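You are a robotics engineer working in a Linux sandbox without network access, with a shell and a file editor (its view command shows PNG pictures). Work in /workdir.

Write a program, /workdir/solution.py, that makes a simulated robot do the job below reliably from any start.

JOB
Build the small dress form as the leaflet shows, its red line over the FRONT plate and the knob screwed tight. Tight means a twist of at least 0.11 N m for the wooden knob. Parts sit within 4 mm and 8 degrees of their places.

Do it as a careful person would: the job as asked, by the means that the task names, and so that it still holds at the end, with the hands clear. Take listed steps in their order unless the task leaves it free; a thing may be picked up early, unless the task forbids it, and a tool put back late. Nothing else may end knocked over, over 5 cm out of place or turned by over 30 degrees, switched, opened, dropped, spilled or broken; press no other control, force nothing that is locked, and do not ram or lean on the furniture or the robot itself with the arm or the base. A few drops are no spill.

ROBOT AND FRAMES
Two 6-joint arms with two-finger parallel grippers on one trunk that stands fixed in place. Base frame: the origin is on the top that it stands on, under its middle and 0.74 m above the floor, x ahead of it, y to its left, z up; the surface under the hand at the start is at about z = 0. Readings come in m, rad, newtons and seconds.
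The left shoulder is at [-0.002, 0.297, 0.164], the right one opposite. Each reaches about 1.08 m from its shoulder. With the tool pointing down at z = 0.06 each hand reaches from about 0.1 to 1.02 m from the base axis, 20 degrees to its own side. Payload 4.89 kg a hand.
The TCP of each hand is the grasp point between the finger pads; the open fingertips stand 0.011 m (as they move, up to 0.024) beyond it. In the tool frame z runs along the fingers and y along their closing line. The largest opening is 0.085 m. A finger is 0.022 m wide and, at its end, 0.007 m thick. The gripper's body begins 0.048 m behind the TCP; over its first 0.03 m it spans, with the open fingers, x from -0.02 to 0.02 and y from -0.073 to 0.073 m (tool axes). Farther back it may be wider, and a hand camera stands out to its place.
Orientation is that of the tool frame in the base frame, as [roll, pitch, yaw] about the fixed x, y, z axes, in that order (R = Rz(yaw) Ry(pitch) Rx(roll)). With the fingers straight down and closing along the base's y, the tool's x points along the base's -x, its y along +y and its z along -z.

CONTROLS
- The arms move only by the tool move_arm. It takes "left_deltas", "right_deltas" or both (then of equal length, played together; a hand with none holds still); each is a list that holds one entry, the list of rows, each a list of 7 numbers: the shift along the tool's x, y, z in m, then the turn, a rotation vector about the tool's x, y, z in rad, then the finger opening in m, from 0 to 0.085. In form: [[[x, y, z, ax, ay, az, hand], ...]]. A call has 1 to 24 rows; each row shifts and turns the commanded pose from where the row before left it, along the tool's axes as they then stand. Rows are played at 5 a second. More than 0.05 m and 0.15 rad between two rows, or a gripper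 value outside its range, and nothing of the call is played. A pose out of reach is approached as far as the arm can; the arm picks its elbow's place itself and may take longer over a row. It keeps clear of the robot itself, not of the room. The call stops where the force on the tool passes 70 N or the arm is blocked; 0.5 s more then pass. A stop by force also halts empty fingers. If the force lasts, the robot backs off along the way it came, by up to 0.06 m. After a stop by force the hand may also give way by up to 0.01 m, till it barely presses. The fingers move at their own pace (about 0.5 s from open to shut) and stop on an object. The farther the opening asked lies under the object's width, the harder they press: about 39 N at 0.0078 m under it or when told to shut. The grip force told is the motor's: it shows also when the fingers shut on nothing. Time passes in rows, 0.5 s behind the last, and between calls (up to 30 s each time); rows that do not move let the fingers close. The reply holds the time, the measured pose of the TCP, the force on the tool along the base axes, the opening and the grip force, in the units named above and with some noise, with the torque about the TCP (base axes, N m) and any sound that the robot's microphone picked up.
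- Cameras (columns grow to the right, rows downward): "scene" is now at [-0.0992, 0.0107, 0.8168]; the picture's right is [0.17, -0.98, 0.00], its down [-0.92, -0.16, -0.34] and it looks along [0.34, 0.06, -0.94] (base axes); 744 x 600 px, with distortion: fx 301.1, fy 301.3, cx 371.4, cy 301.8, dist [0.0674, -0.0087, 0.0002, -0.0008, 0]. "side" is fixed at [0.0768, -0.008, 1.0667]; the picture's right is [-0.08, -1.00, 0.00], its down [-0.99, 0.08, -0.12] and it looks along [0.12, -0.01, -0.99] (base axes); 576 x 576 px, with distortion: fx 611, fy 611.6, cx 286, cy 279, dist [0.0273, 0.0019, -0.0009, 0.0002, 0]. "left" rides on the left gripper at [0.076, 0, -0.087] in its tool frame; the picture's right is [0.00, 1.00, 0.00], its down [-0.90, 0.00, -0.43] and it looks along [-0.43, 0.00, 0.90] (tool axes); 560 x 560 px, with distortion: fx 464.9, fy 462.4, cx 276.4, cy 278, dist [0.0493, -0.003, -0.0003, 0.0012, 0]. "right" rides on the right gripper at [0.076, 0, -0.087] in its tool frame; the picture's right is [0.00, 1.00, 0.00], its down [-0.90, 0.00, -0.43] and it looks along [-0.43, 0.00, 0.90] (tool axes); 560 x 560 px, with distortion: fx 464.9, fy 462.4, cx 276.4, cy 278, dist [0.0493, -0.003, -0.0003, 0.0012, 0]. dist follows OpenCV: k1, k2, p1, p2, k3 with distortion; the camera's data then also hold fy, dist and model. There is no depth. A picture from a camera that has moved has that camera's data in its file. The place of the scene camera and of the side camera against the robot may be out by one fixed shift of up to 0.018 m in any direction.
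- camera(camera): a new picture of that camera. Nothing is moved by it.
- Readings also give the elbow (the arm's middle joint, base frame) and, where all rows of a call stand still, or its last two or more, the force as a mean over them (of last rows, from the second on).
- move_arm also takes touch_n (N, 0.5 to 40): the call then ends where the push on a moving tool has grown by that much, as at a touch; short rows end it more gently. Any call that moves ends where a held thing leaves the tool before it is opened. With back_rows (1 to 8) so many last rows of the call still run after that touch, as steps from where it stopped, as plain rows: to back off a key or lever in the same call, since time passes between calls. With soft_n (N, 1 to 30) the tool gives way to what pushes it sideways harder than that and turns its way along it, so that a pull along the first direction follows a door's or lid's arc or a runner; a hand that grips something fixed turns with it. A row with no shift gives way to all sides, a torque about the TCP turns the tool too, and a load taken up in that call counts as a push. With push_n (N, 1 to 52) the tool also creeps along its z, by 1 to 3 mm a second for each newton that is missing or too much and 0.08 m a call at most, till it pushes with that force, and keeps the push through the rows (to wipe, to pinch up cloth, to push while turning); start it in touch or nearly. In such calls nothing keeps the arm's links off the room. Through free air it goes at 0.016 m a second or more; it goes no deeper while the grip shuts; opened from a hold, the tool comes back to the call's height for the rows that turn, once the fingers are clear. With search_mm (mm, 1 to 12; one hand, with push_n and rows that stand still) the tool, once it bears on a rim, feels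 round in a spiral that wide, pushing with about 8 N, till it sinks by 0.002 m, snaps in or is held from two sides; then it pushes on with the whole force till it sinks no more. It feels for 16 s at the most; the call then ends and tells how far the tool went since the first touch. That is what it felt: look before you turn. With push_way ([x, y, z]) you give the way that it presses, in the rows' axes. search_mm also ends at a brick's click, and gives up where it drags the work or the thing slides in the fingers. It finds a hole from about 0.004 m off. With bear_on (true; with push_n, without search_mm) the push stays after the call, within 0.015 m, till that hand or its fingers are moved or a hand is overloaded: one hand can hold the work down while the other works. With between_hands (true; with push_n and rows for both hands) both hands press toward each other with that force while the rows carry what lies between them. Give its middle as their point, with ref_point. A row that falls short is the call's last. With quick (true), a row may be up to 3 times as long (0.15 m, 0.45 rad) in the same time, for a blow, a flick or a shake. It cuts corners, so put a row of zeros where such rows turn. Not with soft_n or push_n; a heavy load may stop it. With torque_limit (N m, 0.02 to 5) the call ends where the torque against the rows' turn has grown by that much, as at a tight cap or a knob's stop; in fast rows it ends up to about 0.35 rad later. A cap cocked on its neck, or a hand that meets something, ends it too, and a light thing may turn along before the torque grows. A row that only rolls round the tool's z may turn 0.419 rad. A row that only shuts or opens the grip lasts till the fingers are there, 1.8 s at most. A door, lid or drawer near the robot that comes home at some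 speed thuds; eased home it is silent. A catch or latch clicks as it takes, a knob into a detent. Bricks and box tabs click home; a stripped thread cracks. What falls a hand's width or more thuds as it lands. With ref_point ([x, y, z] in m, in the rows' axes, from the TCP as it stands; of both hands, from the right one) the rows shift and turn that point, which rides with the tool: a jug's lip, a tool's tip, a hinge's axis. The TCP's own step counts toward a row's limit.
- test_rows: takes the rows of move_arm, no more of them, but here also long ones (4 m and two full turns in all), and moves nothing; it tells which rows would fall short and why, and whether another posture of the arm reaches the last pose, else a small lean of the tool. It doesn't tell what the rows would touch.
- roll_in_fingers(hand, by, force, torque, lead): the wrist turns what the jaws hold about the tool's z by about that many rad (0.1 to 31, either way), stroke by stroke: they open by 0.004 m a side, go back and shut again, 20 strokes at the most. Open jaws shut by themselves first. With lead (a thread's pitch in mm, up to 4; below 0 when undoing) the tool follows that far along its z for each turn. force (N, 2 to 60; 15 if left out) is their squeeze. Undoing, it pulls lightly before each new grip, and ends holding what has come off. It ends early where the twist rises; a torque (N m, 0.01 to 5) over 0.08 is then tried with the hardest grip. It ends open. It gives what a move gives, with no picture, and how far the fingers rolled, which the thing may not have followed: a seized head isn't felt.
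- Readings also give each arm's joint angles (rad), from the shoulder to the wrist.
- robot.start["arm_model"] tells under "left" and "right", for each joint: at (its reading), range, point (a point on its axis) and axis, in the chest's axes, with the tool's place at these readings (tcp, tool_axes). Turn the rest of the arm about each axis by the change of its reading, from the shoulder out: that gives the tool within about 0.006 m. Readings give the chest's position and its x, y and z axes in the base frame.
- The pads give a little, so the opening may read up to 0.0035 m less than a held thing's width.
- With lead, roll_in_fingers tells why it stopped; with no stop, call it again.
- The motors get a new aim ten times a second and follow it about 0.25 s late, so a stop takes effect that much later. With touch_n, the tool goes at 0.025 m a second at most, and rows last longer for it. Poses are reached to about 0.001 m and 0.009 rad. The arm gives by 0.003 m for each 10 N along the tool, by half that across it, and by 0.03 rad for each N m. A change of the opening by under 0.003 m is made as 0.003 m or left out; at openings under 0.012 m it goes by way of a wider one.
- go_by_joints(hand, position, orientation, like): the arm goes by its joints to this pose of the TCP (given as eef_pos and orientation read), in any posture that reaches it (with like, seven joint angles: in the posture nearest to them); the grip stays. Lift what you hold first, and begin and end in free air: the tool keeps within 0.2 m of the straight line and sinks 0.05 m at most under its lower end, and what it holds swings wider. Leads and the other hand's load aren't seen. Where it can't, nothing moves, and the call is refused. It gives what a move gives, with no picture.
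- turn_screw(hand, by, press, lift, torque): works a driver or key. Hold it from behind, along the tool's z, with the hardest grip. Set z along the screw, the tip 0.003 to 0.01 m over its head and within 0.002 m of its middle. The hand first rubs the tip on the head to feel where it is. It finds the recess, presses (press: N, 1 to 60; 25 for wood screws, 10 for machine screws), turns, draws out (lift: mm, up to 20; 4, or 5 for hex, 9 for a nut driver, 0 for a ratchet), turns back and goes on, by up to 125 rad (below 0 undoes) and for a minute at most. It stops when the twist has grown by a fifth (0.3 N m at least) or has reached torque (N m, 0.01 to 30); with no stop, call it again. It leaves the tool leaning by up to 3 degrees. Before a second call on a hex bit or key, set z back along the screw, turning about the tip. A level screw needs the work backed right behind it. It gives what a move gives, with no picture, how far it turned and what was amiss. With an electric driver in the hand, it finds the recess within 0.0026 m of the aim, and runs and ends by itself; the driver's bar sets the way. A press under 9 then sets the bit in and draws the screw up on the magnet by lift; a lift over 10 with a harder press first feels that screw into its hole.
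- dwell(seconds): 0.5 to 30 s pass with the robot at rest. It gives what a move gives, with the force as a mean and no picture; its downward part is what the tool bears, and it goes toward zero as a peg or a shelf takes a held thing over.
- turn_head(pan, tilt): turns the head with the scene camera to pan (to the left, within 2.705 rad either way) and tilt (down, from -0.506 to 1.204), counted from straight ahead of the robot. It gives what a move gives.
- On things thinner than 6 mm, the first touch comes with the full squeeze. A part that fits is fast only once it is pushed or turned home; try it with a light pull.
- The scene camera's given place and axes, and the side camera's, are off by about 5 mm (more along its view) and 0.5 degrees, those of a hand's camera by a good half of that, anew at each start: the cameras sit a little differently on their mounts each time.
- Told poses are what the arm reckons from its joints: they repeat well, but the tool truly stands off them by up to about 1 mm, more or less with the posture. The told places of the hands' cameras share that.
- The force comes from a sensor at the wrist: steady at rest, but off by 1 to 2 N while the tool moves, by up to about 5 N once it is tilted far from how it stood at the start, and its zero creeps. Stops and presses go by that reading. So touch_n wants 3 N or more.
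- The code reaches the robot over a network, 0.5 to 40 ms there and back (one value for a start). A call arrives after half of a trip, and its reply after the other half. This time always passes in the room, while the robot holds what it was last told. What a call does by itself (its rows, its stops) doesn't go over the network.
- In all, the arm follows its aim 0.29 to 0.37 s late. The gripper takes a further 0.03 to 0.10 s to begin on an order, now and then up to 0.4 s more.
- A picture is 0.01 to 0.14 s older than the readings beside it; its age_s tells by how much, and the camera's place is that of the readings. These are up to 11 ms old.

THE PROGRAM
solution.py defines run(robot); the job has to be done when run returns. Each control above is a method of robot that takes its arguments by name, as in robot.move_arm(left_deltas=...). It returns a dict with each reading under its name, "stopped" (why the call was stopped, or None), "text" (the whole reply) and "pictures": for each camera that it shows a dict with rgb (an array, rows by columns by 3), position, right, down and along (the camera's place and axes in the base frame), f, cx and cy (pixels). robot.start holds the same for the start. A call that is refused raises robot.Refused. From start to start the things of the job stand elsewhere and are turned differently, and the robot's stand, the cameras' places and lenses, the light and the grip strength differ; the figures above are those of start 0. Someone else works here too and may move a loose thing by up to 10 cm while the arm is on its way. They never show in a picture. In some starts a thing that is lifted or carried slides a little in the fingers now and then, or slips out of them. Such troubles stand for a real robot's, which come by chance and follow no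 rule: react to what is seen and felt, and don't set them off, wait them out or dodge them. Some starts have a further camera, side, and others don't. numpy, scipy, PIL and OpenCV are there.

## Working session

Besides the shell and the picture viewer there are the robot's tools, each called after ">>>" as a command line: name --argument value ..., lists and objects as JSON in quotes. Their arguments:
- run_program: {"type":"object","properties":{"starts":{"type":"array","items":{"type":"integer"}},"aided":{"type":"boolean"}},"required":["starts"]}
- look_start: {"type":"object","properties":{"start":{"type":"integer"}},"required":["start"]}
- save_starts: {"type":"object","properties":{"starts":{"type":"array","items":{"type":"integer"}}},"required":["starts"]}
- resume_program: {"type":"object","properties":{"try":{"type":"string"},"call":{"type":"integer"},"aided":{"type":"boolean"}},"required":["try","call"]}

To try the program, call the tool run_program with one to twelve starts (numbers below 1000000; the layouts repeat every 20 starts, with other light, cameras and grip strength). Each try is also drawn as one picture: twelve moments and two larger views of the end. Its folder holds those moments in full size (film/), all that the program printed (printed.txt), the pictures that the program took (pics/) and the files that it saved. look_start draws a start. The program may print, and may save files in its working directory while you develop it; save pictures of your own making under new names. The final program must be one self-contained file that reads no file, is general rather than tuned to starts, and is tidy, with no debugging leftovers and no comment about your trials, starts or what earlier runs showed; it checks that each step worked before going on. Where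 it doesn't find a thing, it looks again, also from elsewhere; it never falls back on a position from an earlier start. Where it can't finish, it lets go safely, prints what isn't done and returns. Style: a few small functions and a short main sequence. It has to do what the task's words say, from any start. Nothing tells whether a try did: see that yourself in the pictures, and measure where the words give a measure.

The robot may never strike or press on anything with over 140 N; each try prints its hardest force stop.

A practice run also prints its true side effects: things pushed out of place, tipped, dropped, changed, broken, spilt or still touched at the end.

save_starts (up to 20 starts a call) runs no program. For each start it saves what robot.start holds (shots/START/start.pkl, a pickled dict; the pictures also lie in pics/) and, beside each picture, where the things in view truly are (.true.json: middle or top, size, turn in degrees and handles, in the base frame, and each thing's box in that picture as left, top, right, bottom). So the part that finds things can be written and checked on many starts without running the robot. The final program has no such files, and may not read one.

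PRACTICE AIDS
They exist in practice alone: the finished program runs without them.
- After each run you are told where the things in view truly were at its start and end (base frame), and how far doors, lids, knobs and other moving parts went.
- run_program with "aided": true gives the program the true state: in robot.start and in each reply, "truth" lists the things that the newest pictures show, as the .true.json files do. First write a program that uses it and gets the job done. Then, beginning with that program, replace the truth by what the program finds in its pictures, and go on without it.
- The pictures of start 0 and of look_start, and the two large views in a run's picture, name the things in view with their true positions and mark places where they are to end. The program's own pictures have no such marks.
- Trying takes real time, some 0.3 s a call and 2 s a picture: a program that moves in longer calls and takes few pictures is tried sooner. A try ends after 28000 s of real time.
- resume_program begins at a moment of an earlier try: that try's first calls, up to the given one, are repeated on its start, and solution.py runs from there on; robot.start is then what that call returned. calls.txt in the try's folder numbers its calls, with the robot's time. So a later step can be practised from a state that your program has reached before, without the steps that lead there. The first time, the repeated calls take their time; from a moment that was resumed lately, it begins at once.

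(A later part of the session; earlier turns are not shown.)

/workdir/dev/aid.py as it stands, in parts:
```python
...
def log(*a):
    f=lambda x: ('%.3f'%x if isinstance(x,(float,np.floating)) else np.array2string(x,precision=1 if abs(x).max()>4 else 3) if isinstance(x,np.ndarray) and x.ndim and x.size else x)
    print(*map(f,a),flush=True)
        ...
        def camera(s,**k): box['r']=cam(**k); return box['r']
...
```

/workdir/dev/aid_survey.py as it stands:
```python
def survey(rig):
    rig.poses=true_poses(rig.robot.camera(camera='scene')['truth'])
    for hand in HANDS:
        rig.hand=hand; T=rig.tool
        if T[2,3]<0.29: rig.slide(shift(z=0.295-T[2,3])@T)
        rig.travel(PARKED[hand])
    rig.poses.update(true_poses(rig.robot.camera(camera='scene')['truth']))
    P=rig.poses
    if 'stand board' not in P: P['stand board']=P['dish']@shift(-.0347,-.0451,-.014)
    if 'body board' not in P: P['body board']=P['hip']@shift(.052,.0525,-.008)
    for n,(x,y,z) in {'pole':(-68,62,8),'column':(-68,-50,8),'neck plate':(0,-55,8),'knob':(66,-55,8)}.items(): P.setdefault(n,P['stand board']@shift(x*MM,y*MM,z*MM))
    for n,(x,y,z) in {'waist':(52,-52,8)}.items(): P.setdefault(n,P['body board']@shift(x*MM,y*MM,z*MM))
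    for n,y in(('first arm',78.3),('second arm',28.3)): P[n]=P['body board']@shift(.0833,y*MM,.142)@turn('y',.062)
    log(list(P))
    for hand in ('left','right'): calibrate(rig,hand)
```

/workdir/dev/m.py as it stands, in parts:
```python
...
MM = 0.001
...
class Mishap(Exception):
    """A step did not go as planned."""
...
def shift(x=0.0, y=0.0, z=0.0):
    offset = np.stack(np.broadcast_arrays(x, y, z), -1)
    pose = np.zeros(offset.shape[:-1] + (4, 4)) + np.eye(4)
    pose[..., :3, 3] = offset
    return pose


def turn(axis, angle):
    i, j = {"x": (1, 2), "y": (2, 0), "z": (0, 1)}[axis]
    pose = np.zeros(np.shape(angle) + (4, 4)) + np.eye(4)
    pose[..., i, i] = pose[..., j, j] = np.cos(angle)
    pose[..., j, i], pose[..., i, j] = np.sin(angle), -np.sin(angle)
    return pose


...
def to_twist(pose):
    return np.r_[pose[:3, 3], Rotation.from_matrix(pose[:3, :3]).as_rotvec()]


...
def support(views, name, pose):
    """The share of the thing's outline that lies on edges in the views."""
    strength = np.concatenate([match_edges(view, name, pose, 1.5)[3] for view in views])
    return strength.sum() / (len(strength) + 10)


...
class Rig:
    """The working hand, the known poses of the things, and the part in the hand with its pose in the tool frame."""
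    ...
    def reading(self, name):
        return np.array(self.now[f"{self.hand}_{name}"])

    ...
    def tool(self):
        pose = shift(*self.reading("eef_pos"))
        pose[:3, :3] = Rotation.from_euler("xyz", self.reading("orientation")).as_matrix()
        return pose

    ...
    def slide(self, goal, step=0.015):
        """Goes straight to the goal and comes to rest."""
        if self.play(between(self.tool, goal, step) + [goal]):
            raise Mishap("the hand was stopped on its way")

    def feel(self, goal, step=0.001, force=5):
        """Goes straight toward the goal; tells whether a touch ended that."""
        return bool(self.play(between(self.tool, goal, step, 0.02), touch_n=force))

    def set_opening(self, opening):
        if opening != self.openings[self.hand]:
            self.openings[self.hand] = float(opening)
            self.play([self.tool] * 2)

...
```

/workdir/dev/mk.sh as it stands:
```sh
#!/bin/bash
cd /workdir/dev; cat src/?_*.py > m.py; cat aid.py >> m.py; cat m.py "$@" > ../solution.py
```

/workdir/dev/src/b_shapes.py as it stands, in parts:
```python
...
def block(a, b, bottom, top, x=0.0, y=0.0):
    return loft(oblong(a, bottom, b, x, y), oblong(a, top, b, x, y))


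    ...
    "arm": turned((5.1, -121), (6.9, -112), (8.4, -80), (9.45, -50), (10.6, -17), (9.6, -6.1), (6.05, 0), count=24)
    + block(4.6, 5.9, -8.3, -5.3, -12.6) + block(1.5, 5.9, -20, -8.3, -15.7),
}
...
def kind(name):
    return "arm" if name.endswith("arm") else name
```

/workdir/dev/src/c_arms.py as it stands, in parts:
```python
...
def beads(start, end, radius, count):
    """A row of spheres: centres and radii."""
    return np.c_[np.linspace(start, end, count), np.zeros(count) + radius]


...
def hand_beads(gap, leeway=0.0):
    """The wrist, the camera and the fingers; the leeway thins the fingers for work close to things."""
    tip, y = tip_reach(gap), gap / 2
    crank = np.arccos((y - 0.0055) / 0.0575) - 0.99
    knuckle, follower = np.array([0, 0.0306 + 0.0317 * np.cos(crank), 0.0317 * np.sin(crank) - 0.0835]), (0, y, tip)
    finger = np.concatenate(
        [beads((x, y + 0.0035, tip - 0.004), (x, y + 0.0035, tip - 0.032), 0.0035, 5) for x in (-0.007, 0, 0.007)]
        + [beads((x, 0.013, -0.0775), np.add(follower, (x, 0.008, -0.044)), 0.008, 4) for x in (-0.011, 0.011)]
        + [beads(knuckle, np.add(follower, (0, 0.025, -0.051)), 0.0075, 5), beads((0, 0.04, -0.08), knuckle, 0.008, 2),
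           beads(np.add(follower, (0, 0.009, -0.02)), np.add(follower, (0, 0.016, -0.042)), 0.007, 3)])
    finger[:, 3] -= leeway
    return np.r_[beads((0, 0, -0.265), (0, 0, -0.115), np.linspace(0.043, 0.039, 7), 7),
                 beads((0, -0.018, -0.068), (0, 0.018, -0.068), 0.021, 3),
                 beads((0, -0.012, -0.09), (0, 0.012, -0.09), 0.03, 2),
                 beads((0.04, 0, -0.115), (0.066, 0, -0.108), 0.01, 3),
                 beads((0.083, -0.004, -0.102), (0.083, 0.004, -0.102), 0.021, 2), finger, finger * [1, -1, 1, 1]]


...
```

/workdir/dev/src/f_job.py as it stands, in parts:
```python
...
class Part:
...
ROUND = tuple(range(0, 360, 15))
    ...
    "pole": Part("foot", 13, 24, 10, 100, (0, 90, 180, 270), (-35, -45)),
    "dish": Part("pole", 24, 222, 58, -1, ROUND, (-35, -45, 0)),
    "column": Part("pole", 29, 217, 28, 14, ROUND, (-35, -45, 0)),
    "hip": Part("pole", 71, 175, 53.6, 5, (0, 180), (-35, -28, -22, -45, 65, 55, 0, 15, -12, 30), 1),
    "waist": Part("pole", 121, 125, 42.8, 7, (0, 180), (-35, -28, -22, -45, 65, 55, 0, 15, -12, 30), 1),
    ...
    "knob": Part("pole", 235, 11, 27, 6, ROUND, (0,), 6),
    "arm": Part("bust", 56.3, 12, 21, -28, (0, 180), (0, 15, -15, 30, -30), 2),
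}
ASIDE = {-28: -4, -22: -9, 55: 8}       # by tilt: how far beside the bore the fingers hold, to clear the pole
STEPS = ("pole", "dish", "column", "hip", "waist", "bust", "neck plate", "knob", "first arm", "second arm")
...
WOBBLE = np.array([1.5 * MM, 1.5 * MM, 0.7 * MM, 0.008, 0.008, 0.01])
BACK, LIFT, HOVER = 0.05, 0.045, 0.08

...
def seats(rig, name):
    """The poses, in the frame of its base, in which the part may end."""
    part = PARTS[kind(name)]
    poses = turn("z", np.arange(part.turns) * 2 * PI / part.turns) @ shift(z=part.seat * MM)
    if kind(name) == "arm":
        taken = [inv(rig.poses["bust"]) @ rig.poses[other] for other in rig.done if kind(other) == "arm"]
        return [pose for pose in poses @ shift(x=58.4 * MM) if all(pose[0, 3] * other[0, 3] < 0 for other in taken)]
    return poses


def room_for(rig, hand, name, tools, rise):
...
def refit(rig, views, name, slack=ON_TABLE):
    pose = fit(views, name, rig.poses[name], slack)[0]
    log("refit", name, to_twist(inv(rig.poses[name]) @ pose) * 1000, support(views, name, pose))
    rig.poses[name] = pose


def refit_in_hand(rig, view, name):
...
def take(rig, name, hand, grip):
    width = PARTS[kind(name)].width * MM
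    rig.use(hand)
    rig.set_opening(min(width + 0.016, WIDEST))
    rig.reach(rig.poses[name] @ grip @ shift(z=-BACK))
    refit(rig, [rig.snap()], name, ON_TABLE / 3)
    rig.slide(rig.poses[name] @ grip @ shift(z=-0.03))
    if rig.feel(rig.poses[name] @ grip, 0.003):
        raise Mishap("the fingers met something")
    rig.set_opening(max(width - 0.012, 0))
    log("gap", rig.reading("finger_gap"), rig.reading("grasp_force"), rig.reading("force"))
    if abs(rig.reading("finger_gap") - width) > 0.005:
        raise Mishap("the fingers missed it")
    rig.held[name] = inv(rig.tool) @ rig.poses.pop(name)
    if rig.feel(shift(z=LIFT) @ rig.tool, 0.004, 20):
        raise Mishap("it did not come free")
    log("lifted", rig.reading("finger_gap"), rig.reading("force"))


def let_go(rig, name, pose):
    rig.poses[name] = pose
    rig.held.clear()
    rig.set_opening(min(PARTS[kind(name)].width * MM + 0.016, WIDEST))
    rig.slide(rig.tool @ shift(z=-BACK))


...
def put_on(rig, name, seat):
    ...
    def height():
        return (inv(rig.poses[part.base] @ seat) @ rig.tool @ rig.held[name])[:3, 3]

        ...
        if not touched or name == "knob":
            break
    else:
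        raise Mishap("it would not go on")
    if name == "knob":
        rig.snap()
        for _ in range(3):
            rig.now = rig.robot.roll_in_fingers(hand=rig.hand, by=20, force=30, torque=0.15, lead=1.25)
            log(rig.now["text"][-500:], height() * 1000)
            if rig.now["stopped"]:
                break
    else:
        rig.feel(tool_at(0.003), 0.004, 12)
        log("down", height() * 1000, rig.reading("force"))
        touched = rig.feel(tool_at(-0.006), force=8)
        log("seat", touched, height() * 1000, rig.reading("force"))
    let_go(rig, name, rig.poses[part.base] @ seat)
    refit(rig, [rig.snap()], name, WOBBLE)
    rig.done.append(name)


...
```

View /workdir/pics/a.png

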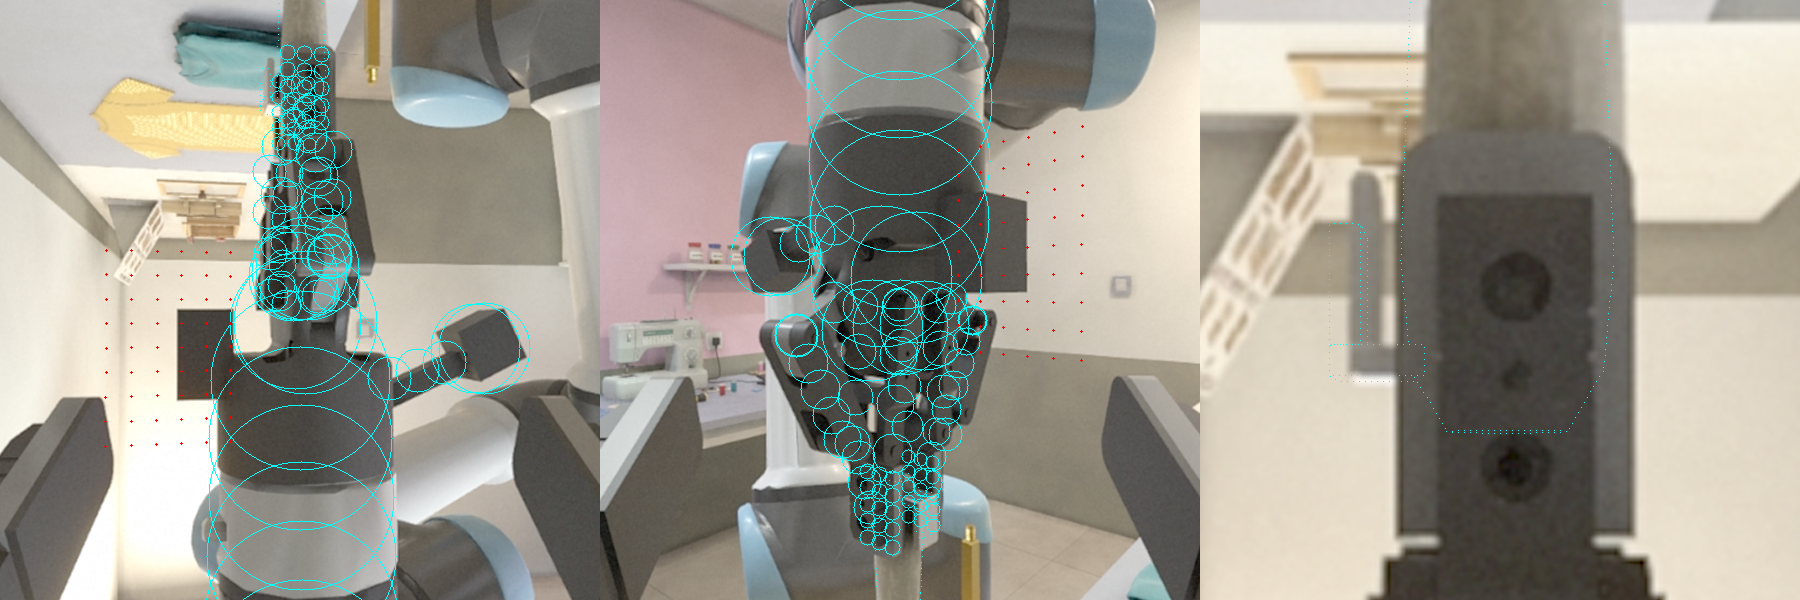

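```bash
cd /workdir/dev; python3 - <<'E'
def sub(p,*pairs):
    s=open(p).read()
    for a,b in pairs:
        assert s.count(a)==1,(p,a,s.count(a)); s=s.replace(a,b)
    open(p,'w').write(s)
sub('src/c_arms.py',('''    finger[:, 3] -= leeway
''','''    casing = np.concatenate([beads((-0.049, -0.01, z), (-0.049, 0.01, z), 0.005, 3) for z in (-0.087, -0.102, -0.117)])
    slim = np.r_[finger, finger * [1, -1, 1, 1], casing] - [0, 0, 0, leeway]
'''),('0.021, 2), finger, finger * [1, -1, 1, 1]]','0.021, 2), slim]'),
('"""The wrist, the camera and the fingers; the leeway thins the fingers for work close to things."""','"""The wrist, the camera, the fingers and the casing on the back; the leeway thins the last two for close work."""'))
sub('src/b_shapes.py',('''    + block(4.6, 5.9, -8.3, -5.3, -12.6) + block(1.5, 5.9, -20, -8.3, -15.7),''','''    + block(4.6, 5.9, -8.3, -5.3, -12.6) + block(1.5, 5.9, -25, -8.3, -15.7),'''))
sub('src/f_job.py',('"bust", 56.3, 12, 21, -28, (0, 180)','"bust", 56.3, 17.5, 21, -28, (0, 180)'),
('ROUND, (-35, -45, 0)),\n    "column": Part("pole", 29, 217, 28, 14, ROUND, (-35, -45, 0)),','ROUND, (-37, -45, 0)),\n    "column": Part("pole", 29, 217, 28, 14, ROUND, (-37, -45, 0)),'),
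('53.6, 5, (0, 180), (-35, -28, -22, -45,','53.6, 5, (0, 180), (-36, -31, -45, -22,'),
('ASIDE = {-28: -4, -22: -9, 55: 8} ','ASIDE = {-31: -7, -28: -4, -22: -9, 55: 8} '),
('BACK, LIFT,','HANGING = shift(-15.7 * MM, 0, -15 * MM) @ turn("y", 0.062) @ shift(15.7 * MM, 0, 15 * MM)\nBACK, LIFT,'),
('''    rig.set_opening(max(width - 0.012, 0))
''','''    unloaded = rig.reading("force")[2]
    rig.set_opening(max(width - 0.012, 0))
'''),
('''    if rig.feel(shift(z=LIFT) @ rig.tool, 0.004, 20):
        raise Mishap("it did not come free")
    log("lifted", rig.reading("finger_gap"), rig.reading("force"))
''','''    if kind(name) == "arm":
        rig.slide(rig.tool @ rig.held[name] @ inv(HANGING) @ inv(rig.held[name]))
    if rig.feel(shift(z=LIFT) @ rig.tool, 0.004, 20) or unloaded - rig.reading("force")[2] > 4:
        raise Mishap("it did not come free")
    log("lifted", rig.reading("finger_gap"), unloaded - rig.reading("force")[2])
'''),
('''    let_go(rig, name, rig.poses[part.base] @ seat)
''','''    let_go(rig, name, rig.poses[part.base] @ seat @ (HANGING if kind(name) == "arm" else np.eye(4)))
'''),
('''            log(rig.now["text"][-500:], height() * 1000)''','''            log("rolled", rig.now["fingers rolled"], rig.now["stopped"], rig.tool[:3, 3] * 1000)'''),
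('''    log("refit", name, to_twist(inv(rig.poses[name]) @ pose) * 1000, support(views, name, pose))
''','''    log("refit", name, to_twist(inv(rig.poses[name]) @ pose) * 1000, support(views, name, pose))
    if support(views, name, pose) < 0.4 and name != "pole":
        raise Mishap("it is not where it was")
'''))
E
cat >> aid.py <<'E'
_play=Rig.play
def play(self,poses,**o):
    r=_play(self,poses,**o)
    for k in self.now:
        if 'sound' in k or 'heard' in k: log('SOUND',k,self.now[k])
    return r
Rig.play=play
E
cat > guard.py <<'E'
_run=run
def run(robot):
    try: _run(robot); log('ALL DONE')
    except Mishap as e:
        import traceback; traceback.print_exc(); r=robot.camera(camera='scene'); log('MISHAP',e)
E
grep -n "fingers rolled" ../runs/009_start9/printed.txt | head -2; ./mk.sh aid_survey.py guard.py;  (python3 tplan.py 0 1 2 3 4 5 6 7 8 9 > /tmp/a.txt &  python3 tplan.py 10 11 12 13 14 15 16 17 18 19 > /tmp/b.txt; wait); cat /tmp/a.txt /tmp/b.txt | cut -d'|' -f2-8
```

```text
220:fingers rolled: 18.5
234:fingers rolled: 15.708
dish r345/-37|colu l105/-37|hip l93/-36|wais l92/-28|bust XXXX|neck l105/-12|knob l90/0
dish r343/-37|colu l88/-37|hip l83/-36|wais r263/-35|bust l353/0|neck l103/-12|knob l192/0
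dish l120/-45|colu l105/-37|hip l265/15 >0.41,0.43|hip l164/-36|wais r265/-35|bust l354/0|neck l105/-12
dish r222/-45|colu l103/-37|hip l269/15 >0.41,0.43|hip l164/-36|wais r269/-45|bust l179/0|neck l118/-12
dish r345/-37|colu r135/-37|hip l271/15 >0.41,0.43|hip l164/-36|wais r274/-45|bust l271/0|neck l105/-12
dish l124/-45|colu l109/-37|hip l274/15 >0.43,0.42|hip l185/-36|wais r274/-35|bust l274/0|neck l109/-12
dish r210/-37|colu l105/-37|hip l269/15 >0.44,0.38|hip l269/-36|wais r88/55|bust l269/0|neck l105/-12
dish r345/-37|colu l90/-37|hip l284/15 >0.41,0.43|hip l164/-31|wais l284/-12 >0.43,0.42|wais l185/-35|bust l13/0
dish r206/-37|colu l101/-37|hip l263/15 >0.41,0.43|hip l164/-36|wais l261/-12 >0.26,0.11|wais l358/-35|bust l263/0
dish r207/-37|colu l87/-37|hip l91/-22 >0.32,0.31|hip l232/-36|wais r271/-35|bust r1/0|neck r117/0
dish r346/-37|colu r150/-37|hip l90/-22 >0.37,0.37|hip l225/-36|wais r272/-35|bust l271/0|neck l91/-12
dish l120/-45|colu l105/-37|hip l88/-22 >0.44,0.38|hip l269/-36|wais r268/-35|bust l268/0|neck l105/-12
dish r345/-37|colu r135/-37|hip l271/15 >0.41,0.43|hip l164/-31|wais r271/-45 >0.36,-0.38|wais l22/-28|bust l92/0
dish r345/-37|colu l105/-37|hip r297/-36 >0.24,0.06|hip l115/-36|wais l297/-35|bust l298/0|neck l90/-12
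dish r210/-37|colu l105/-37|hip l271/15 >0.41,0.43|hip l164/-36|wais r91/55|bust l92/0|neck l149/-12
dish r345/-45|colu l90/-37|hip r264/-31|wais r264/-45|bust l264/0|neck l90/-12|knob l74/0
dish r222/-37|colu l103/-37|hip l291/0 >0.34,0.37|hip r23/-36|wais r291/-45|bust l199/0|neck l72/-12
dish r345/-37|colu l74/-37|hip XXXX|wais r271/-35 >0.43,0.31|wais l159/-28|bust l271/0|neck l90/-12
dish r208/-37|colu l103/-37|hip l88/-22 >0.37,0.32|hip l50/65|wais r267/-35|bust l357/0|neck l103/-12
dish r210/-37|colu r180/-37|hip r259/-22 >0.37,0.37|hip l225/-36|wais r259/-35 >0.43,0.42|wais l185/-35|bust l79/0
```

```bash
cd /workdir/dev; sed -i 's/rig.now\["fingers rolled"\]/rig.now.get("fingers rolled")/' src/f_job.py; ./mk.sh aid_survey.py guard.py
```

```text
(no output)
```

>>> run_program --starts '[1,2,3,4,5,6,7,8,10,11,12,13]' --aided true

```text
start 1: the program ran to its end; ended at 692 s after 263 calls; force stops 0; side effects: none; picture: runs/012_start1/film.png
truly, at the start (base frame, m): iron foot middle [0.146, 0.018, 0.019], turned -83.0 degrees; square pole middle [0.177, 0.29, 0.131], turned -92.0 degrees; pin dish middle [0.157, 0.188, 0.021], turned -92.0 degrees; wooden column middle [0.065, 0.294, 0.029], turned -92.0 degrees; hip piece middle [0.098, -0.129, 0.033], turned -97.0 degrees; waist piece middle [0.084, -0.232, 0.022], turned -97.0 degrees; bust piece middle [0.192, -0.144, 0.046], turned -97.0 degrees; neck plate middle [0.058, 0.226, 0.013], turned -92.0 degrees; arm middle [0.162, -0.266, 0.083], turned -97.0 degrees; arm middle [0.211, -0.272, 0.083], turned -97.0 degrees; wooden knob middle [0.056, 0.16, 0.022], turned -92.0 degrees; dress form leaflet middle [0.374, -0.011, 0.133], turned -83.0 degrees; body parts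 board middle [0.141, -0.187, 0.067], turned -97.0 degrees
truly, at the end (base frame, m): iron foot middle [0.146, 0.019, 0.019], turned -83.0 degrees; square pole middle [0.146, 0.019, 0.135], turned -83.0 degrees; pin dish middle [0.146, 0.019, 0.044], turned -173.0 degrees; wooden column middle [0.146, 0.019, 0.063], turned -84.0 degrees; hip piece middle [0.147, 0.019, 0.109], turned -84.0 degrees; waist piece middle [0.145, 0.019, 0.148], turned -83.0 degrees; bust piece middle [0.142, 0.019, 0.2], turned -83.0 degrees; neck plate middle [0.146, 0.019, 0.243], turned 96.0 degrees; arm middle [0.14, 0.073, 0.159], turned 98.0 degrees; arm middle [0.152, -0.034, 0.159], turned -83.0 degrees; wooden knob middle [0.146, 0.019, 0.262], turned -24.0 degrees
d pose now l [ 0.1 -0.6  1.8]
  -> True [0.6 0.9 7.5] [ 0.1 -0.6  1.8]
snap 48 448.500
rolled 19.722 None [145.9  18.8 282. ]
rolled 15.708 None [145.9  19.1 278.6]
rolled 2.339 the twist at the wrist rose to the torque asked for [145.7  19.6 278.3]
snap 49 605.400
refit knob [ 0.797  0.221  0.194 -1.282  0.165 -0.036] 0.867
===== first arm 605.400
travel left [ 1.357  0.521  1.342  1.962  2.    -1.806] [0.048 0.035] 2
snap 50 609.800
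refit first arm [-1.   2.5 -0.1  0.8 -0.1 13.3] 0.749
plan first arm [6 8] [ 8 12] 12
travel left [ 1.182  0.589  1.193  1.728  1.602 -0.497] [0.035 0.026] 2
snap 51 615.300
refit first arm [-0.2 -0.3 -0.   0.1  0.  -8.3] 0.752
gap 0.0212 30.8 [-0.4 -0.6  1.6]
lifted 0.0212 0.800
travel left [ 1.084 -0.098  1.753  1.656  1.58  -0.36 ] [0.009 0.001] 3
snap 52 628.500
in hand first arm [ 0.3  1.4 -0.6 21.  -5.2  0.6] 0.849
snap 53 630.500
in hand first arm [ 0.865  0.254 -0.272 -1.988  0.814 -1.099] 0.810
refit bust [ -0.5   1.    0.3  -1.4   1.1 -15.1] 0.789
try 0 0 [ 0.3 -0.2 21.5]
  -> False [-0.405 -0.748  2.728] [ 0.  -0.3  1.3]
down [-0.082  0.327  2.517] [ 0.1 -0.4  1. ]
stop stopped in row 9 (left hand): the force on the tool changed by as much as was asked; the commanded pose now li [0.4 0.1 2.8]
seat True [ 1.185 -0.031 -1.788] [0.4 0.1 2.8]
snap 54 642.700
refit first arm [-0.99   0.333 -0.172 -2.412 -2.144 -2.048] 0.837
===== second arm 642.700
travel left [1.101 0.704 0.932 1.305 1.276 0.702] [0.046 0.048] 2
snap 55 647.300
refit second arm [-0.3  4.1 -0.1  0.  -0.1 24.6] 0.758
plan second arm [0 7] [6 6] 3
travel left [ 1.242  0.555  1.246  1.746  1.598 -0.425] [0.048 0.026] 2
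snap 56 652.200
refit second arm [-0.1  0.2 -0.   0.   0.  -7.7] 0.802
gap 0.0212 30.3 [-0.9 -0.1  2.9]
lifted 0.0212 2.000
travel left [ 0.955 -0.4    1.97   1.57   1.576  2.637] [0.008 0.001] 4
snap 57 670.700
in hand second arm [ 0.5 -1.8 -0.8 18.2 -1.2 12. ] 0.809
snap 58 672.700
in hand second arm [ -0.8   0.1   0.2   1.2 -10.1   3.5] 0.866
refit bust [ 0.2 -0.8 -0.5  1.2 -4.7 -2. ] 0.732
try 0 0 [ 0.2 -0.2 21.7]
  -> False [-0.261 -0.219  2.494] [-0.1 -0.5  1.8]
down [-0.244  0.068  3.496] [ 0.  -0.2  1.9]
stop stopped in row 9 (left hand): the force on the tool changed by as much as was asked; the commanded pose now li [0.1 0.8 3.2]
seat True [ 0.145 -0.329 -0.805] [0.1 0.8 3.2]
snap 59 684.600
refit second arm [-0.813 -0.183  0.17   0.766 -1.293  2.699] 0.817
travel left [ 1.4  -0.4   0.9   0.5   1.57  0.  ] [0.026 0.048] 3
ALL DONE

start 2: the program ran to its end; ended at 252 s after 109 calls; force stops 0; side effects: form column is still touched; picture: runs/012_start2/film.png
truly, at the start (base frame, m): iron foot middle [0.141, -0.008, 0.019], turned -81.0 degrees; square pole middle [0.181, 0.293, 0.131], turned -90.0 degrees; pin dish middle [0.164, 0.19, 0.021], turned -90.0 degrees; wooden column middle [0.069, 0.293, 0.029], turned -90.0 degrees; hip piece middle [0.093, -0.167, 0.033], turned -95.0 degrees; waist piece middle [0.082, -0.271, 0.022], turned -95.0 degrees; bust piece middle [0.187, -0.18, 0.046], turned -96.0 degrees; neck plate middle [0.064, 0.225, 0.013], turned -90.0 degrees; arm middle [0.159, -0.302, 0.083], turned -95.0 degrees; arm middle [0.21, -0.307, 0.083], turned -95.0 degrees; wooden knob middle [0.064, 0.159, 0.022], turned -90.0 degrees; dress form leaflet middle [0.388, 0.001, 0.133], turned -84.0 degrees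; body parts board middle [0.138, -0.224, 0.067], turned -95.0 degrees
truly, at the end (base frame, m): iron foot middle [0.141, -0.008, 0.019], turned -81.0 degrees; square pole middle [0.14, -0.005, 0.135], turned -81.0 degrees; pin dish middle [0.141, -0.007, 0.044], turned -81.0 degrees; wooden column middle [0.138, -0.002, 0.265], turned -90.0 degrees; hip piece middle [0.093, -0.167, 0.033], turned -95.0 degrees; waist piece middle [0.082, -0.271, 0.022], turned -95.0 degrees; bust piece middle [0.187, -0.18, 0.046], turned -96.0 degrees; neck plate middle [0.064, 0.225, 0.013], turned -90.0 degrees; arm middle [0.159, -0.302, 0.083], turned -95.0 degrees; arm middle [0.21, -0.307, 0.083], turned -95.0 degrees; wooden knob middle [0.064, 0.159, 0.022], turned -90.0 degrees; dress form leaflet middle [0.388, 0.001, 0.133], turned -84.0 degrees; body parts board middle [0.138, -0.224, 0.067], turned -95.0 degrees; stand parts board middle [0.119, 0.224, 0.017], turned -90.0 degrees
3
snap 21 194.200
in hand column [ 1.1 -1.1  0.9 -0.6 30.2  0.8] 0.843
snap 22 196.200
in hand column [ 0.035 -0.25   0.046  2.599  1.47   0.97 ] 0.854
refit pole [-0.2 -0.1 -0.1  9.1 -1.4  1.4] 0.927
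try 0 0 [  0.    0.2 221.1]
stop stopped in row 23 (left hand): the force on the tool changed by as much as was asked; the commanded pose now l [-0.2 -1.1  2.3]
  -> True [  0.9   0.2 203.2] [-0.2 -1.1  2.3]
try 1 0 [  0.3   0.2 221.2]
stop stopped in row 23 (left hand): the force on the tool changed by as much as was asked; the commanded pose now l [ 0.3 -1.4  1.9]
  -> True [  1.4   0.3 203.4] [ 0.3 -1.4  1.9]
try -1 0 [ -1.4   0.1 220.6]
stop stopped in row 22 (left hand): the force on the tool changed by as much as was asked; the commanded pose now l [-0.2 -1.7  2.6]
  -> True [ -0.2   0.4 203.2] [-0.2 -1.7  2.6]
try 0 1 [ -0.6   0.7 220.8]
stop stopped in row 22 (left hand): the force on the tool changed by as much as was asked; the commanded pose now l [-0.1 -1.5  1.6]
  -> True [  0.5   0.4 203.3] [-0.1 -1.5  1.6]
try 0 -1 [ -0.6  -0.6 220.9]
stop stopped in row 22 (left hand): the force on the tool changed by as much as was asked; the commanded pose now l [-0.4 -1.9  2.6]
  -> True [  0.6  -0.6 203.4] [-0.4 -1.9  2.6]
try 1 1 [  0.8   1.1 220.7]
stop stopped in row 22 (left hand): the force on the tool changed by as much as was asked; the commanded pose now l [ 0.  -1.4  2.8]
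  -> True [  1.8   0.9 203.3] [ 0.  -1.4  2.8]
try -1 -1 [ -1.6  -0.8 220.8]
stop stopped in row 22 (left hand): the force on the tool changed by as much as was asked; the commanded pose now l [ 0.  -1.7  2.5]
  -> True [ -0.3  -1.1 203.3] [ 0.  -1.7  2.5]
try 1 -1 [ -0.1  -1.5 221. ]
stop stopped in row 22 (left hand): the force on the tool changed by as much as was asked; the commanded pose now l [ 0.  -1.4  2.2]
  -> True [  1.4  -1.6 203.3] [ 0.  -1.4  2.2]
try -1 1 [ -1.9   0.9 220.5]
stop stopped in row 22 (left hand): the force on the tool changed by as much as was asked; the commanded pose now l [ 0.  -2.   2.6]
  -> True [ -0.2   1.  203.3] [ 0.  -2.   2.6]
Traceback (most recent call last):
  File "solution.py", line 897, in run
    try: _run(robot); log('ALL DONE')
         ~~~~^^^^^^^
  File "solution.py", line 843, in run
    (put_on if final else set_down)(rig, name, end)
    ~~~~~~~~~~~~~~~~~~~~~~~~~~~~~~~^^^^^^^^^^^^^^^^
  File "solution.py", line 816, in put_on
    raise Mishap("it would not go on")
<run_path>.Mishap: it would not go on
MISHAP it would not go on

start 3: the program ran to its end; ended at 3 s after 4 calls; force stops 1, the hardest at 98 N; side effects: none; picture: runs/012_start3/film.png
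truly, at the start (base frame, m): iron foot middle [0.146, -0.012, 0.019], turned -80.0 degrees; square pole middle [0.182, 0.293, 0.131], turned -92.0 degrees; pin dish middle [0.162, 0.191, 0.021], turned -92.0 degrees; wooden column middle [0.07, 0.297, 0.029], turned -92.0 degrees; hip piece middle [0.08, -0.184, 0.033], turned -91.0 degrees; waist piece middle [0.076, -0.288, 0.022], turned -91.0 degrees; bust piece middle [0.175, -0.19, 0.046], turned -91.0 degrees; neck plate middle [0.063, 0.229, 0.013], turned -92.0 degrees; arm middle [0.157, -0.314, 0.083], turned -91.0 degrees; arm middle [0.207, -0.315, 0.083], turned -91.0 degrees; wooden knob middle [0.061, 0.163, 0.022], turned -92.0 degrees; dress form leaflet middle [0.409, 0.013, 0.133], turned -101.0 degrees
truly, at the end (base frame, m): iron foot middle [0.146, -0.012, 0.019], turned -80.0 degrees; square pole middle [0.182, 0.293, 0.131], turned -92.0 degrees; pin dish middle [0.162, 0.191, 0.021], turned -92.0 degrees; wooden column middle [0.07, 0.297, 0.029], turned -92.0 degrees; hip piece middle [0.08, -0.184, 0.033], turned -91.0 degrees; waist piece middle [0.076, -0.288, 0.022], turned -91.0 degrees; bust piece middle [0.175, -0.19, 0.046], turned -91.0 degrees; neck plate middle [0.063, 0.229, 0.013], turned -92.0 degrees; arm middle [0.157, -0.314, 0.083], turned -91.0 degrees; arm middle [0.207, -0.315, 0.083], turned -91.0 degrees; wooden knob middle [0.061, 0.163, 0.022], turned -92.0 degrees; dress form leaflet middle [0.409, 0.013, 0.133], turned -101.0 degrees
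travel right [ 1.5  -0.08  0.32  0.24  1.57  0.  ] [-0.008  0.048] 8
stop stopped in row 5 (left hand): the force on the tool passed its limit at 98 N (the readings are from after the  [ 0.  -1.2  0.1]
Traceback (most recent call last):
  File "solution.py", line 897, in run
    try: _run(robot); log('ALL DONE')
         ~~~~^^^^^^^
  File "solution.py", line 836, in run
    survey(rig)
    ~~~~~~^^^^^
  File "solution.py", line 885, in survey
    rig.travel(PARKED[hand])
    ~~~~~~~~~~^^^^^^^^^^^^^^
  File "solution.py", line 562, in travel
    raise Mishap("the arm did not get where it was sent")
<run_path>.Mishap: the arm did not get where it was sent
MISHAP the arm did not get where it was sent

start 4: the program ran to its end; ended at 776 s after 281 calls; force stops 0; side effects: none; picture: runs/012_start4/film.png
truly, at the start (base frame, m): iron foot middle [0.143, -0.026, 0.019], turned -100.0 degrees; square pole middle [0.181, 0.293, 0.131], turned -90.0 degrees; pin dish middle [0.164, 0.19, 0.021], turned -90.0 degrees; wooden column middle [0.069, 0.293, 0.029], turned -90.0 degrees; hip piece middle [0.08, -0.184, 0.033], turned -89.0 degrees; waist piece middle [0.083, -0.288, 0.022], turned -86.0 degrees; bust piece middle [0.176, -0.184, 0.046], turned -89.0 degrees; neck plate middle [0.064, 0.225, 0.013], turned -90.0 degrees; arm middle [0.165, -0.308, 0.083], turned -88.0 degrees; arm middle [0.215, -0.307, 0.083], turned -88.0 degrees; wooden knob middle [0.064, 0.159, 0.022], turned -90.0 degrees; dress form leaflet middle [0.401, 0.037, 0.133], turned -85.0 degrees; body parts board middle [0.133, -0.233, 0.067], turned -88.0 degrees
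truly, at the end (base frame, m): iron foot middle [0.143, -0.026, 0.019], turned -100.0 degrees; square pole middle [0.143, -0.026, 0.135], turned -100.0 degrees; pin dish middle [0.143, -0.026, 0.044], turned 79.0 degrees; wooden column middle [0.143, -0.026, 0.063], turned -100.0 degrees; hip piece middle [0.144, -0.026, 0.109], turned -100.0 degrees; waist piece middle [0.142, -0.026, 0.148], turned -100.0 degrees; bust piece middle [0.139, -0.026, 0.2], turned -100.0 degrees; neck plate middle [0.143, -0.027, 0.243], turned 79.0 degrees; arm middle [0.152, 0.027, 0.159], turned 80.0 degrees; arm middle [0.133, -0.078, 0.159], turned -100.0 degrees; wooden knob middle [0.143, -0.026, 0.262], turned -95.0 degrees
anded pose now l [0.5 1.1 0.7]
  -> True [-0.4  0.2  8.1] [0.5 1.1 0.7]
snap 51 516.600
rolled 18.151 None [142.9 -26.5 282. ]
rolled 15.708 None [142.5 -26.2 279.3]
rolled 3.578 the twist at the wrist rose to the torque asked for [142.9 -26.1 278.9]
snap 52 686.100
refit knob [-0.939  0.878  0.382 -0.204 -0.04  -0.015] 0.854
===== first arm 686.100
travel left [1.063 0.899 0.582 1.14  1.288 0.665] [0.048 0.048] 2
snap 53 691.100
refit first arm [ 0.9  0.7 -0.1  0.6  0.  21.8] 0.774
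plan first arm [4 8] [ 6 12] 8
travel left [1.192 0.685 1.033 1.66  1.592 2.82 ] [0.048 0.026] 2
snap 54 697.600
refit first arm [-0.214 -0.248  0.004  0.547  0.106  2.061] 0.868
gap 0.0212 42.3 [-0.8  0.9  0.9]
lifted 0.0212 1.300
travel left [1.167 0.001 1.656 1.66  1.579 2.56 ] [0.01  0.001] 3
snap 55 711.600
in hand first arm [-0.5  0.4 -0.7  9.4  3.5 -2. ] 0.780
snap 56 713.600
in hand first arm [-0.477 -0.023  0.307  2.436 -2.054  0.032] 0.757
refit bust [-0.082 -0.206  0.123 -1.941 -2.498  2.193] 0.493
try 0 0 [-0.9 -0.  21.2]
  -> False [1.688 0.271 2.961] [-0.3  0.7 -0.1]
down [-0.164 -0.762  2.78 ] [0.4 0.6 0.1]
stop stopped in row 9 (left hand): the force on the tool changed by as much as was asked; the commanded pose now li [-0.4  0.6  1.8]
seat True [ 0.264  0.086 -1.424] [-0.4  0.6  1.8]
snap 57 726.000
refit first arm [-0.5 -0.1 -0.1 -1.9  4.3 -1.4] 0.731
===== second arm 726.000
travel left [1.091 0.408 1.552 2.208 1.203 2.184] [0.047 0.048] 2
snap 58 730.300
refit second arm [ 1.   1.2 -0.1  0.5 -0.2 28.6] 0.761
plan second arm [0 6] [6 6] 2
travel left [ 1.254  0.666  1.064  1.671  1.588 -0.252] [0.048 0.026] 2
snap 59 737.300
refit second arm [ 0.  -0.1 -0.   0.   0.  -6. ] 0.774
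gap 0.0212 42.2 [-0.5  0.8 -0.1]
lifted 0.0212 0.900
travel left [ 1.    -0.278  1.896  1.625  1.576  2.404] [0.01  0.001] 4
snap 60 754.500
in hand second arm [-0.1 -0.  -1.1  3.8 -1.  -6.8] 0.823
snap 61 756.500
in hand second arm [-0.7 -0.1  0.5  1.1 -6.  -0.9] 0.867
refit bust [-0.494  0.568 -0.031  0.231 -2.418 -2.216] 0.796
try 0 0 [-0.4  0.1 22.3]
  -> False [-0.258  0.128  2.13 ] [ 0.3  1.2 -0.2]
down [-0.061  0.155  2.432] [-0.3  1.1 -0.3]
stop stopped in row 9 (left hand): the force on the tool changed by as much as was asked; the commanded pose now li [-0.3  0.7  1.4]
seat True [-0.049 -0.322 -0.47 ] [-0.3  0.7  1.4]
snap 62 769.100
refit second arm [-1.223 -0.045  0.244  0.908 -1.92  -0.59 ] 0.834
travel left [ 1.4  -0.4   0.9   0.5   1.57  0.  ] [0.027 0.048] 3
ALL DONE

start 5: the program ran to its end; ended at 256 s after 109 calls; force stops 0; side effects: form column is still touched; picture: runs/012_start5/film.png
truly, at the start (base frame, m): iron foot middle [0.174, 0.019, 0.019], turned -71.0 degrees; square pole middle [0.18, 0.297, 0.131], turned -86.0 degrees; pin dish middle [0.17, 0.193, 0.021], turned -86.0 degrees; wooden column middle [0.068, 0.289, 0.029], turned -86.0 degrees; hip piece middle [0.069, -0.156, 0.033], turned -86.0 degrees; waist piece middle [0.076, -0.259, 0.022], turned -86.0 degrees; bust piece middle [0.164, -0.153, 0.046], turned -86.0 degrees; neck plate middle [0.068, 0.221, 0.013], turned -86.0 degrees; arm middle [0.157, -0.278, 0.083], turned -86.0 degrees; arm middle [0.209, -0.274, 0.083], turned -86.0 degrees; wooden knob middle [0.073, 0.155, 0.022], turned -86.0 degrees; dress form leaflet middle [0.396, -0.018, 0.133], turned -95.0 degrees; body parts board middle [0.124, -0.204, 0.067], turned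 -85.0 degrees
truly, at the end (base frame, m): iron foot middle [0.174, 0.02, 0.019], turned -71.0 degrees; square pole middle [0.175, 0.023, 0.135], turned -71.0 degrees; pin dish middle [0.174, 0.02, 0.044], turned -68.0 degrees; wooden column middle [0.176, 0.027, 0.265], turned -81.0 degrees; hip piece middle [0.069, -0.156, 0.033], turned -86.0 degrees; waist piece middle [0.076, -0.259, 0.022], turned -86.0 degrees; bust piece middle [0.164, -0.153, 0.046], turned -86.0 degrees; neck plate middle [0.068, 0.221, 0.013], turned -86.0 degrees; arm middle [0.157, -0.278, 0.083], turned -86.0 degrees; arm middle [0.209, -0.274, 0.083], turned -86.0 degrees; wooden knob middle [0.073, 0.155, 0.022], turned -86.0 degrees; dress form leaflet middle [0.396, -0.018, 0.133], turned -95.0 degrees; stand parts board middle [0.123, 0.225, 0.017], turned -86.0 degrees; body parts board middle [0.124, -0.204, 0.067], turned -85.0 degrees
3
snap 21 198.500
in hand column [ 0.9 -0.1  0.5  3.7 25.6  1.4] 0.733
snap 22 200.400
in hand column [-0.14  -0.198  0.149  0.7   -1.842  0.228] 0.777
refit pole [-0.9  1.5  0.3 -6.2 -4.3  1. ] 0.880
try 0 0 [  0.2  -0.  221. ]
stop stopped in row 22 (left hand): the force on the tool changed by as much as was asked; the commanded pose now l [-1.6  0.1  1.7]
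  -> True [  0.3   0.2 203.1] [-1.6  0.1  1.7]
try 1 0 [  0.3   0.1 221. ]
stop stopped in row 22 (left hand): the force on the tool changed by as much as was asked; the commanded pose now l [-1.5  0.8  1.6]
  -> True [  2.4  -0.3 203.1] [-1.5  0.8  1.6]
try -1 0 [ -2.    0.1 221.1]
stop stopped in row 22 (left hand): the force on the tool changed by as much as was asked; the commanded pose now l [-1.7 -0.5  1.4]
  -> True [ -0.9  -0.5 203.2] [-1.7 -0.5  1.4]
try 0 1 [ -0.9   1.7 220.7]
stop stopped in row 22 (left hand): the force on the tool changed by as much as was asked; the commanded pose now l [-1.  -0.3  2.1]
  -> True [  0.    1.6 203.3] [-1.  -0.3  2.1]
try 0 -1 [ -0.5  -0.9 220.8]
stop stopped in row 22 (left hand): the force on the tool changed by as much as was asked; the commanded pose now l [-1.5 -0.9  2. ]
  -> True [  0.1  -1.5 203. ] [-1.5 -0.9  2. ]
try 1 1 [  0.2   1.1 220.9]
stop stopped in row 22 (left hand): the force on the tool changed by as much as was asked; the commanded pose now l [-2.1  0.5  1. ]
  -> True [  1.2   1.1 203.2] [-2.1  0.5  1. ]
try -1 -1 [ -1.4  -1.4 220.8]
stop stopped in row 21 (left hand): the force on the tool changed by as much as was asked; the commanded pose now l [-2.2  0.7  2.2]
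  -> True [ -0.1  -0.9 203.1] [-2.2  0.7  2.2]
try 1 -1 [  0.3  -1.5 220.6]
stop stopped in row 22 (left hand): the force on the tool changed by as much as was asked; the commanded pose now l [-2.1 -0.1  1. ]
  -> True [  1.5  -1.  203. ] [-2.1 -0.1  1. ]
try -1 1 [ -1.4   0.5 220.6]
stop stopped in row 22 (left hand): the force on the tool changed by as much as was asked; the commanded pose now l [-0.9 -0.4  1.9]
  -> True [ -0.7   0.9 203.2] [-0.9 -0.4  1.9]
Traceback (most recent call last):
  File "solution.py", line 897, in run
    try: _run(robot); log('ALL DONE')
         ~~~~^^^^^^^
  File "solution.py", line 843, in run
    (put_on if final else set_down)(rig, name, end)
    ~~~~~~~~~~~~~~~~~~~~~~~~~~~~~~~^^^^^^^^^^^^^^^^
  File "solution.py", line 816, in put_on
    raise Mishap("it would not go on")
<run_path>.Mishap: it would not go on
MISHAP it would not go on

start 6: the program ran to its end; ended at 776 s after 302 calls; force stops 0; side effects: none; picture: runs/012_start6/film.png
truly, at the start (base frame, m): iron foot middle [0.154, 0.0, 0.019], turned -124.0 degrees; square pole middle [0.181, 0.293, 0.131], turned -90.0 degrees; pin dish middle [0.164, 0.19, 0.021], turned -90.0 degrees; wooden column middle [0.069, 0.293, 0.029], turned -90.0 degrees; hip piece middle [0.082, -0.187, 0.033], turned -91.0 degrees; waist piece middle [0.077, -0.29, 0.022], turned -92.0 degrees; bust piece middle [0.176, -0.193, 0.046], turned -91.0 degrees; neck plate middle [0.064, 0.225, 0.013], turned -90.0 degrees; arm middle [0.158, -0.317, 0.083], turned -91.0 degrees; arm middle [0.208, -0.318, 0.083], turned -91.0 degrees; wooden knob middle [0.064, 0.159, 0.022], turned -90.0 degrees; dress form leaflet middle [0.39, 0.007, 0.133], turned -101.0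 degrees; body parts board middle [0.131, -0.24, 0.067], turned -91.0 degrees
truly, at the end (base frame, m): iron foot middle [0.154, 0.0, 0.019], turned -124.0 degrees; square pole middle [0.154, 0.0, 0.135], turned -125.0 degrees; pin dish middle [0.154, 0.0, 0.044], turned -34.0 degrees; wooden column middle [0.154, 0.0, 0.063], turned -124.0 degrees; hip piece middle [0.155, -0.001, 0.109], turned -125.0 degrees; waist piece middle [0.154, 0.0, 0.148], turned -126.0 degrees; bust piece middle [0.151, 0.002, 0.2], turned -125.0 degrees; neck plate middle [0.154, 0.0, 0.243], turned 55.0 degrees; arm middle [0.185, 0.044, 0.159], turned 55.0 degrees; arm middle [0.123, -0.043, 0.159], turned -125.0 degrees; wooden knob middle [0.154, 0.0, 0.262], turned 113.0 degrees
 asked for [154.   -0.1 279.8]
snap 55 689.600
refit knob [-0.675  1.058  0.398 -0.71   0.767  0.101] 0.838
===== first arm 689.600
travel left [ 1.372  0.631  1.162  1.886  2.002 -1.79 ] [0.048 0.035] 2
snap 56 694.300
refit first arm [-0.721 -2.134 -0.034  0.268 -0.058  2.135] 0.728
plan first arm [4 6] [ 3 12] 4
travel left [ 1.243  1.006  0.421  1.121  1.678 -0.326] [0.035 0.011] 3
snap 57 699.900
refit first arm [-0.1 -0.1 -0.   0.  -0.   6.1] 0.758
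gap 0.0211 43.0 [ 2.6 -2.3  0.9]
lifted 0.0211 0.800
travel left [ 1.265  0.028  1.606  1.48   1.774 -0.876] [0.008 0.001] 3
snap 58 713.400
in hand first arm [  1.1  -0.6  -1.7 -14.    2.3 -10.6] 0.785
snap 59 715.300
in hand first arm [ 0.5 -0.1 -0.  -0.6  8.  -6.1] 0.686
refit bust [  0.3  -0.2   0.3   2.1   0.7 -25.1] 0.725
try 0 0 [-0.4  0.1 22. ]
stop stopped in row 15 (left hand): the force on the tool changed by as much as was asked; the commanded pose now l [ 1.1 -1.1 -0.8]
  -> True [ 1.4  0.8 12.7] [ 1.1 -1.1 -0.8]
try 1 0 [ 0.3 -0.8 21.3]
  -> False [1.523 0.056 3.622] [ 1.3 -1.3 -0.3]
down [0.147 0.427 2.829] [ 0.9 -1.4 -0.3]
stop stopped in row 9 (left hand): the force on the tool changed by as much as was asked; the commanded pose now li [ 1.  -1.1  1. ]
seat True [ 0.375 -0.161 -1.773] [ 1.  -1.1  1. ]
snap 60 731.600
refit first arm [-0.684 -0.251 -0.041 -2.132 -1.656 -1.886] 0.728
===== second arm 731.600
travel left [ 1.343  0.671  1.004  1.651  1.769 -1.447] [0.042 0.032] 2
snap 61 735.900
refit second arm [-1.357 -3.327 -0.105  1.086 -0.892  0.541] 0.765
plan second arm [0 5] [3 6] 1
travel left [ 1.272  0.678  1.044  1.664  1.591 -0.315] [0.032 0.026] 2
snap 62 740.400
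refit second arm [-0.3  0.1  0.  -0.1  0.  -4. ] 0.803
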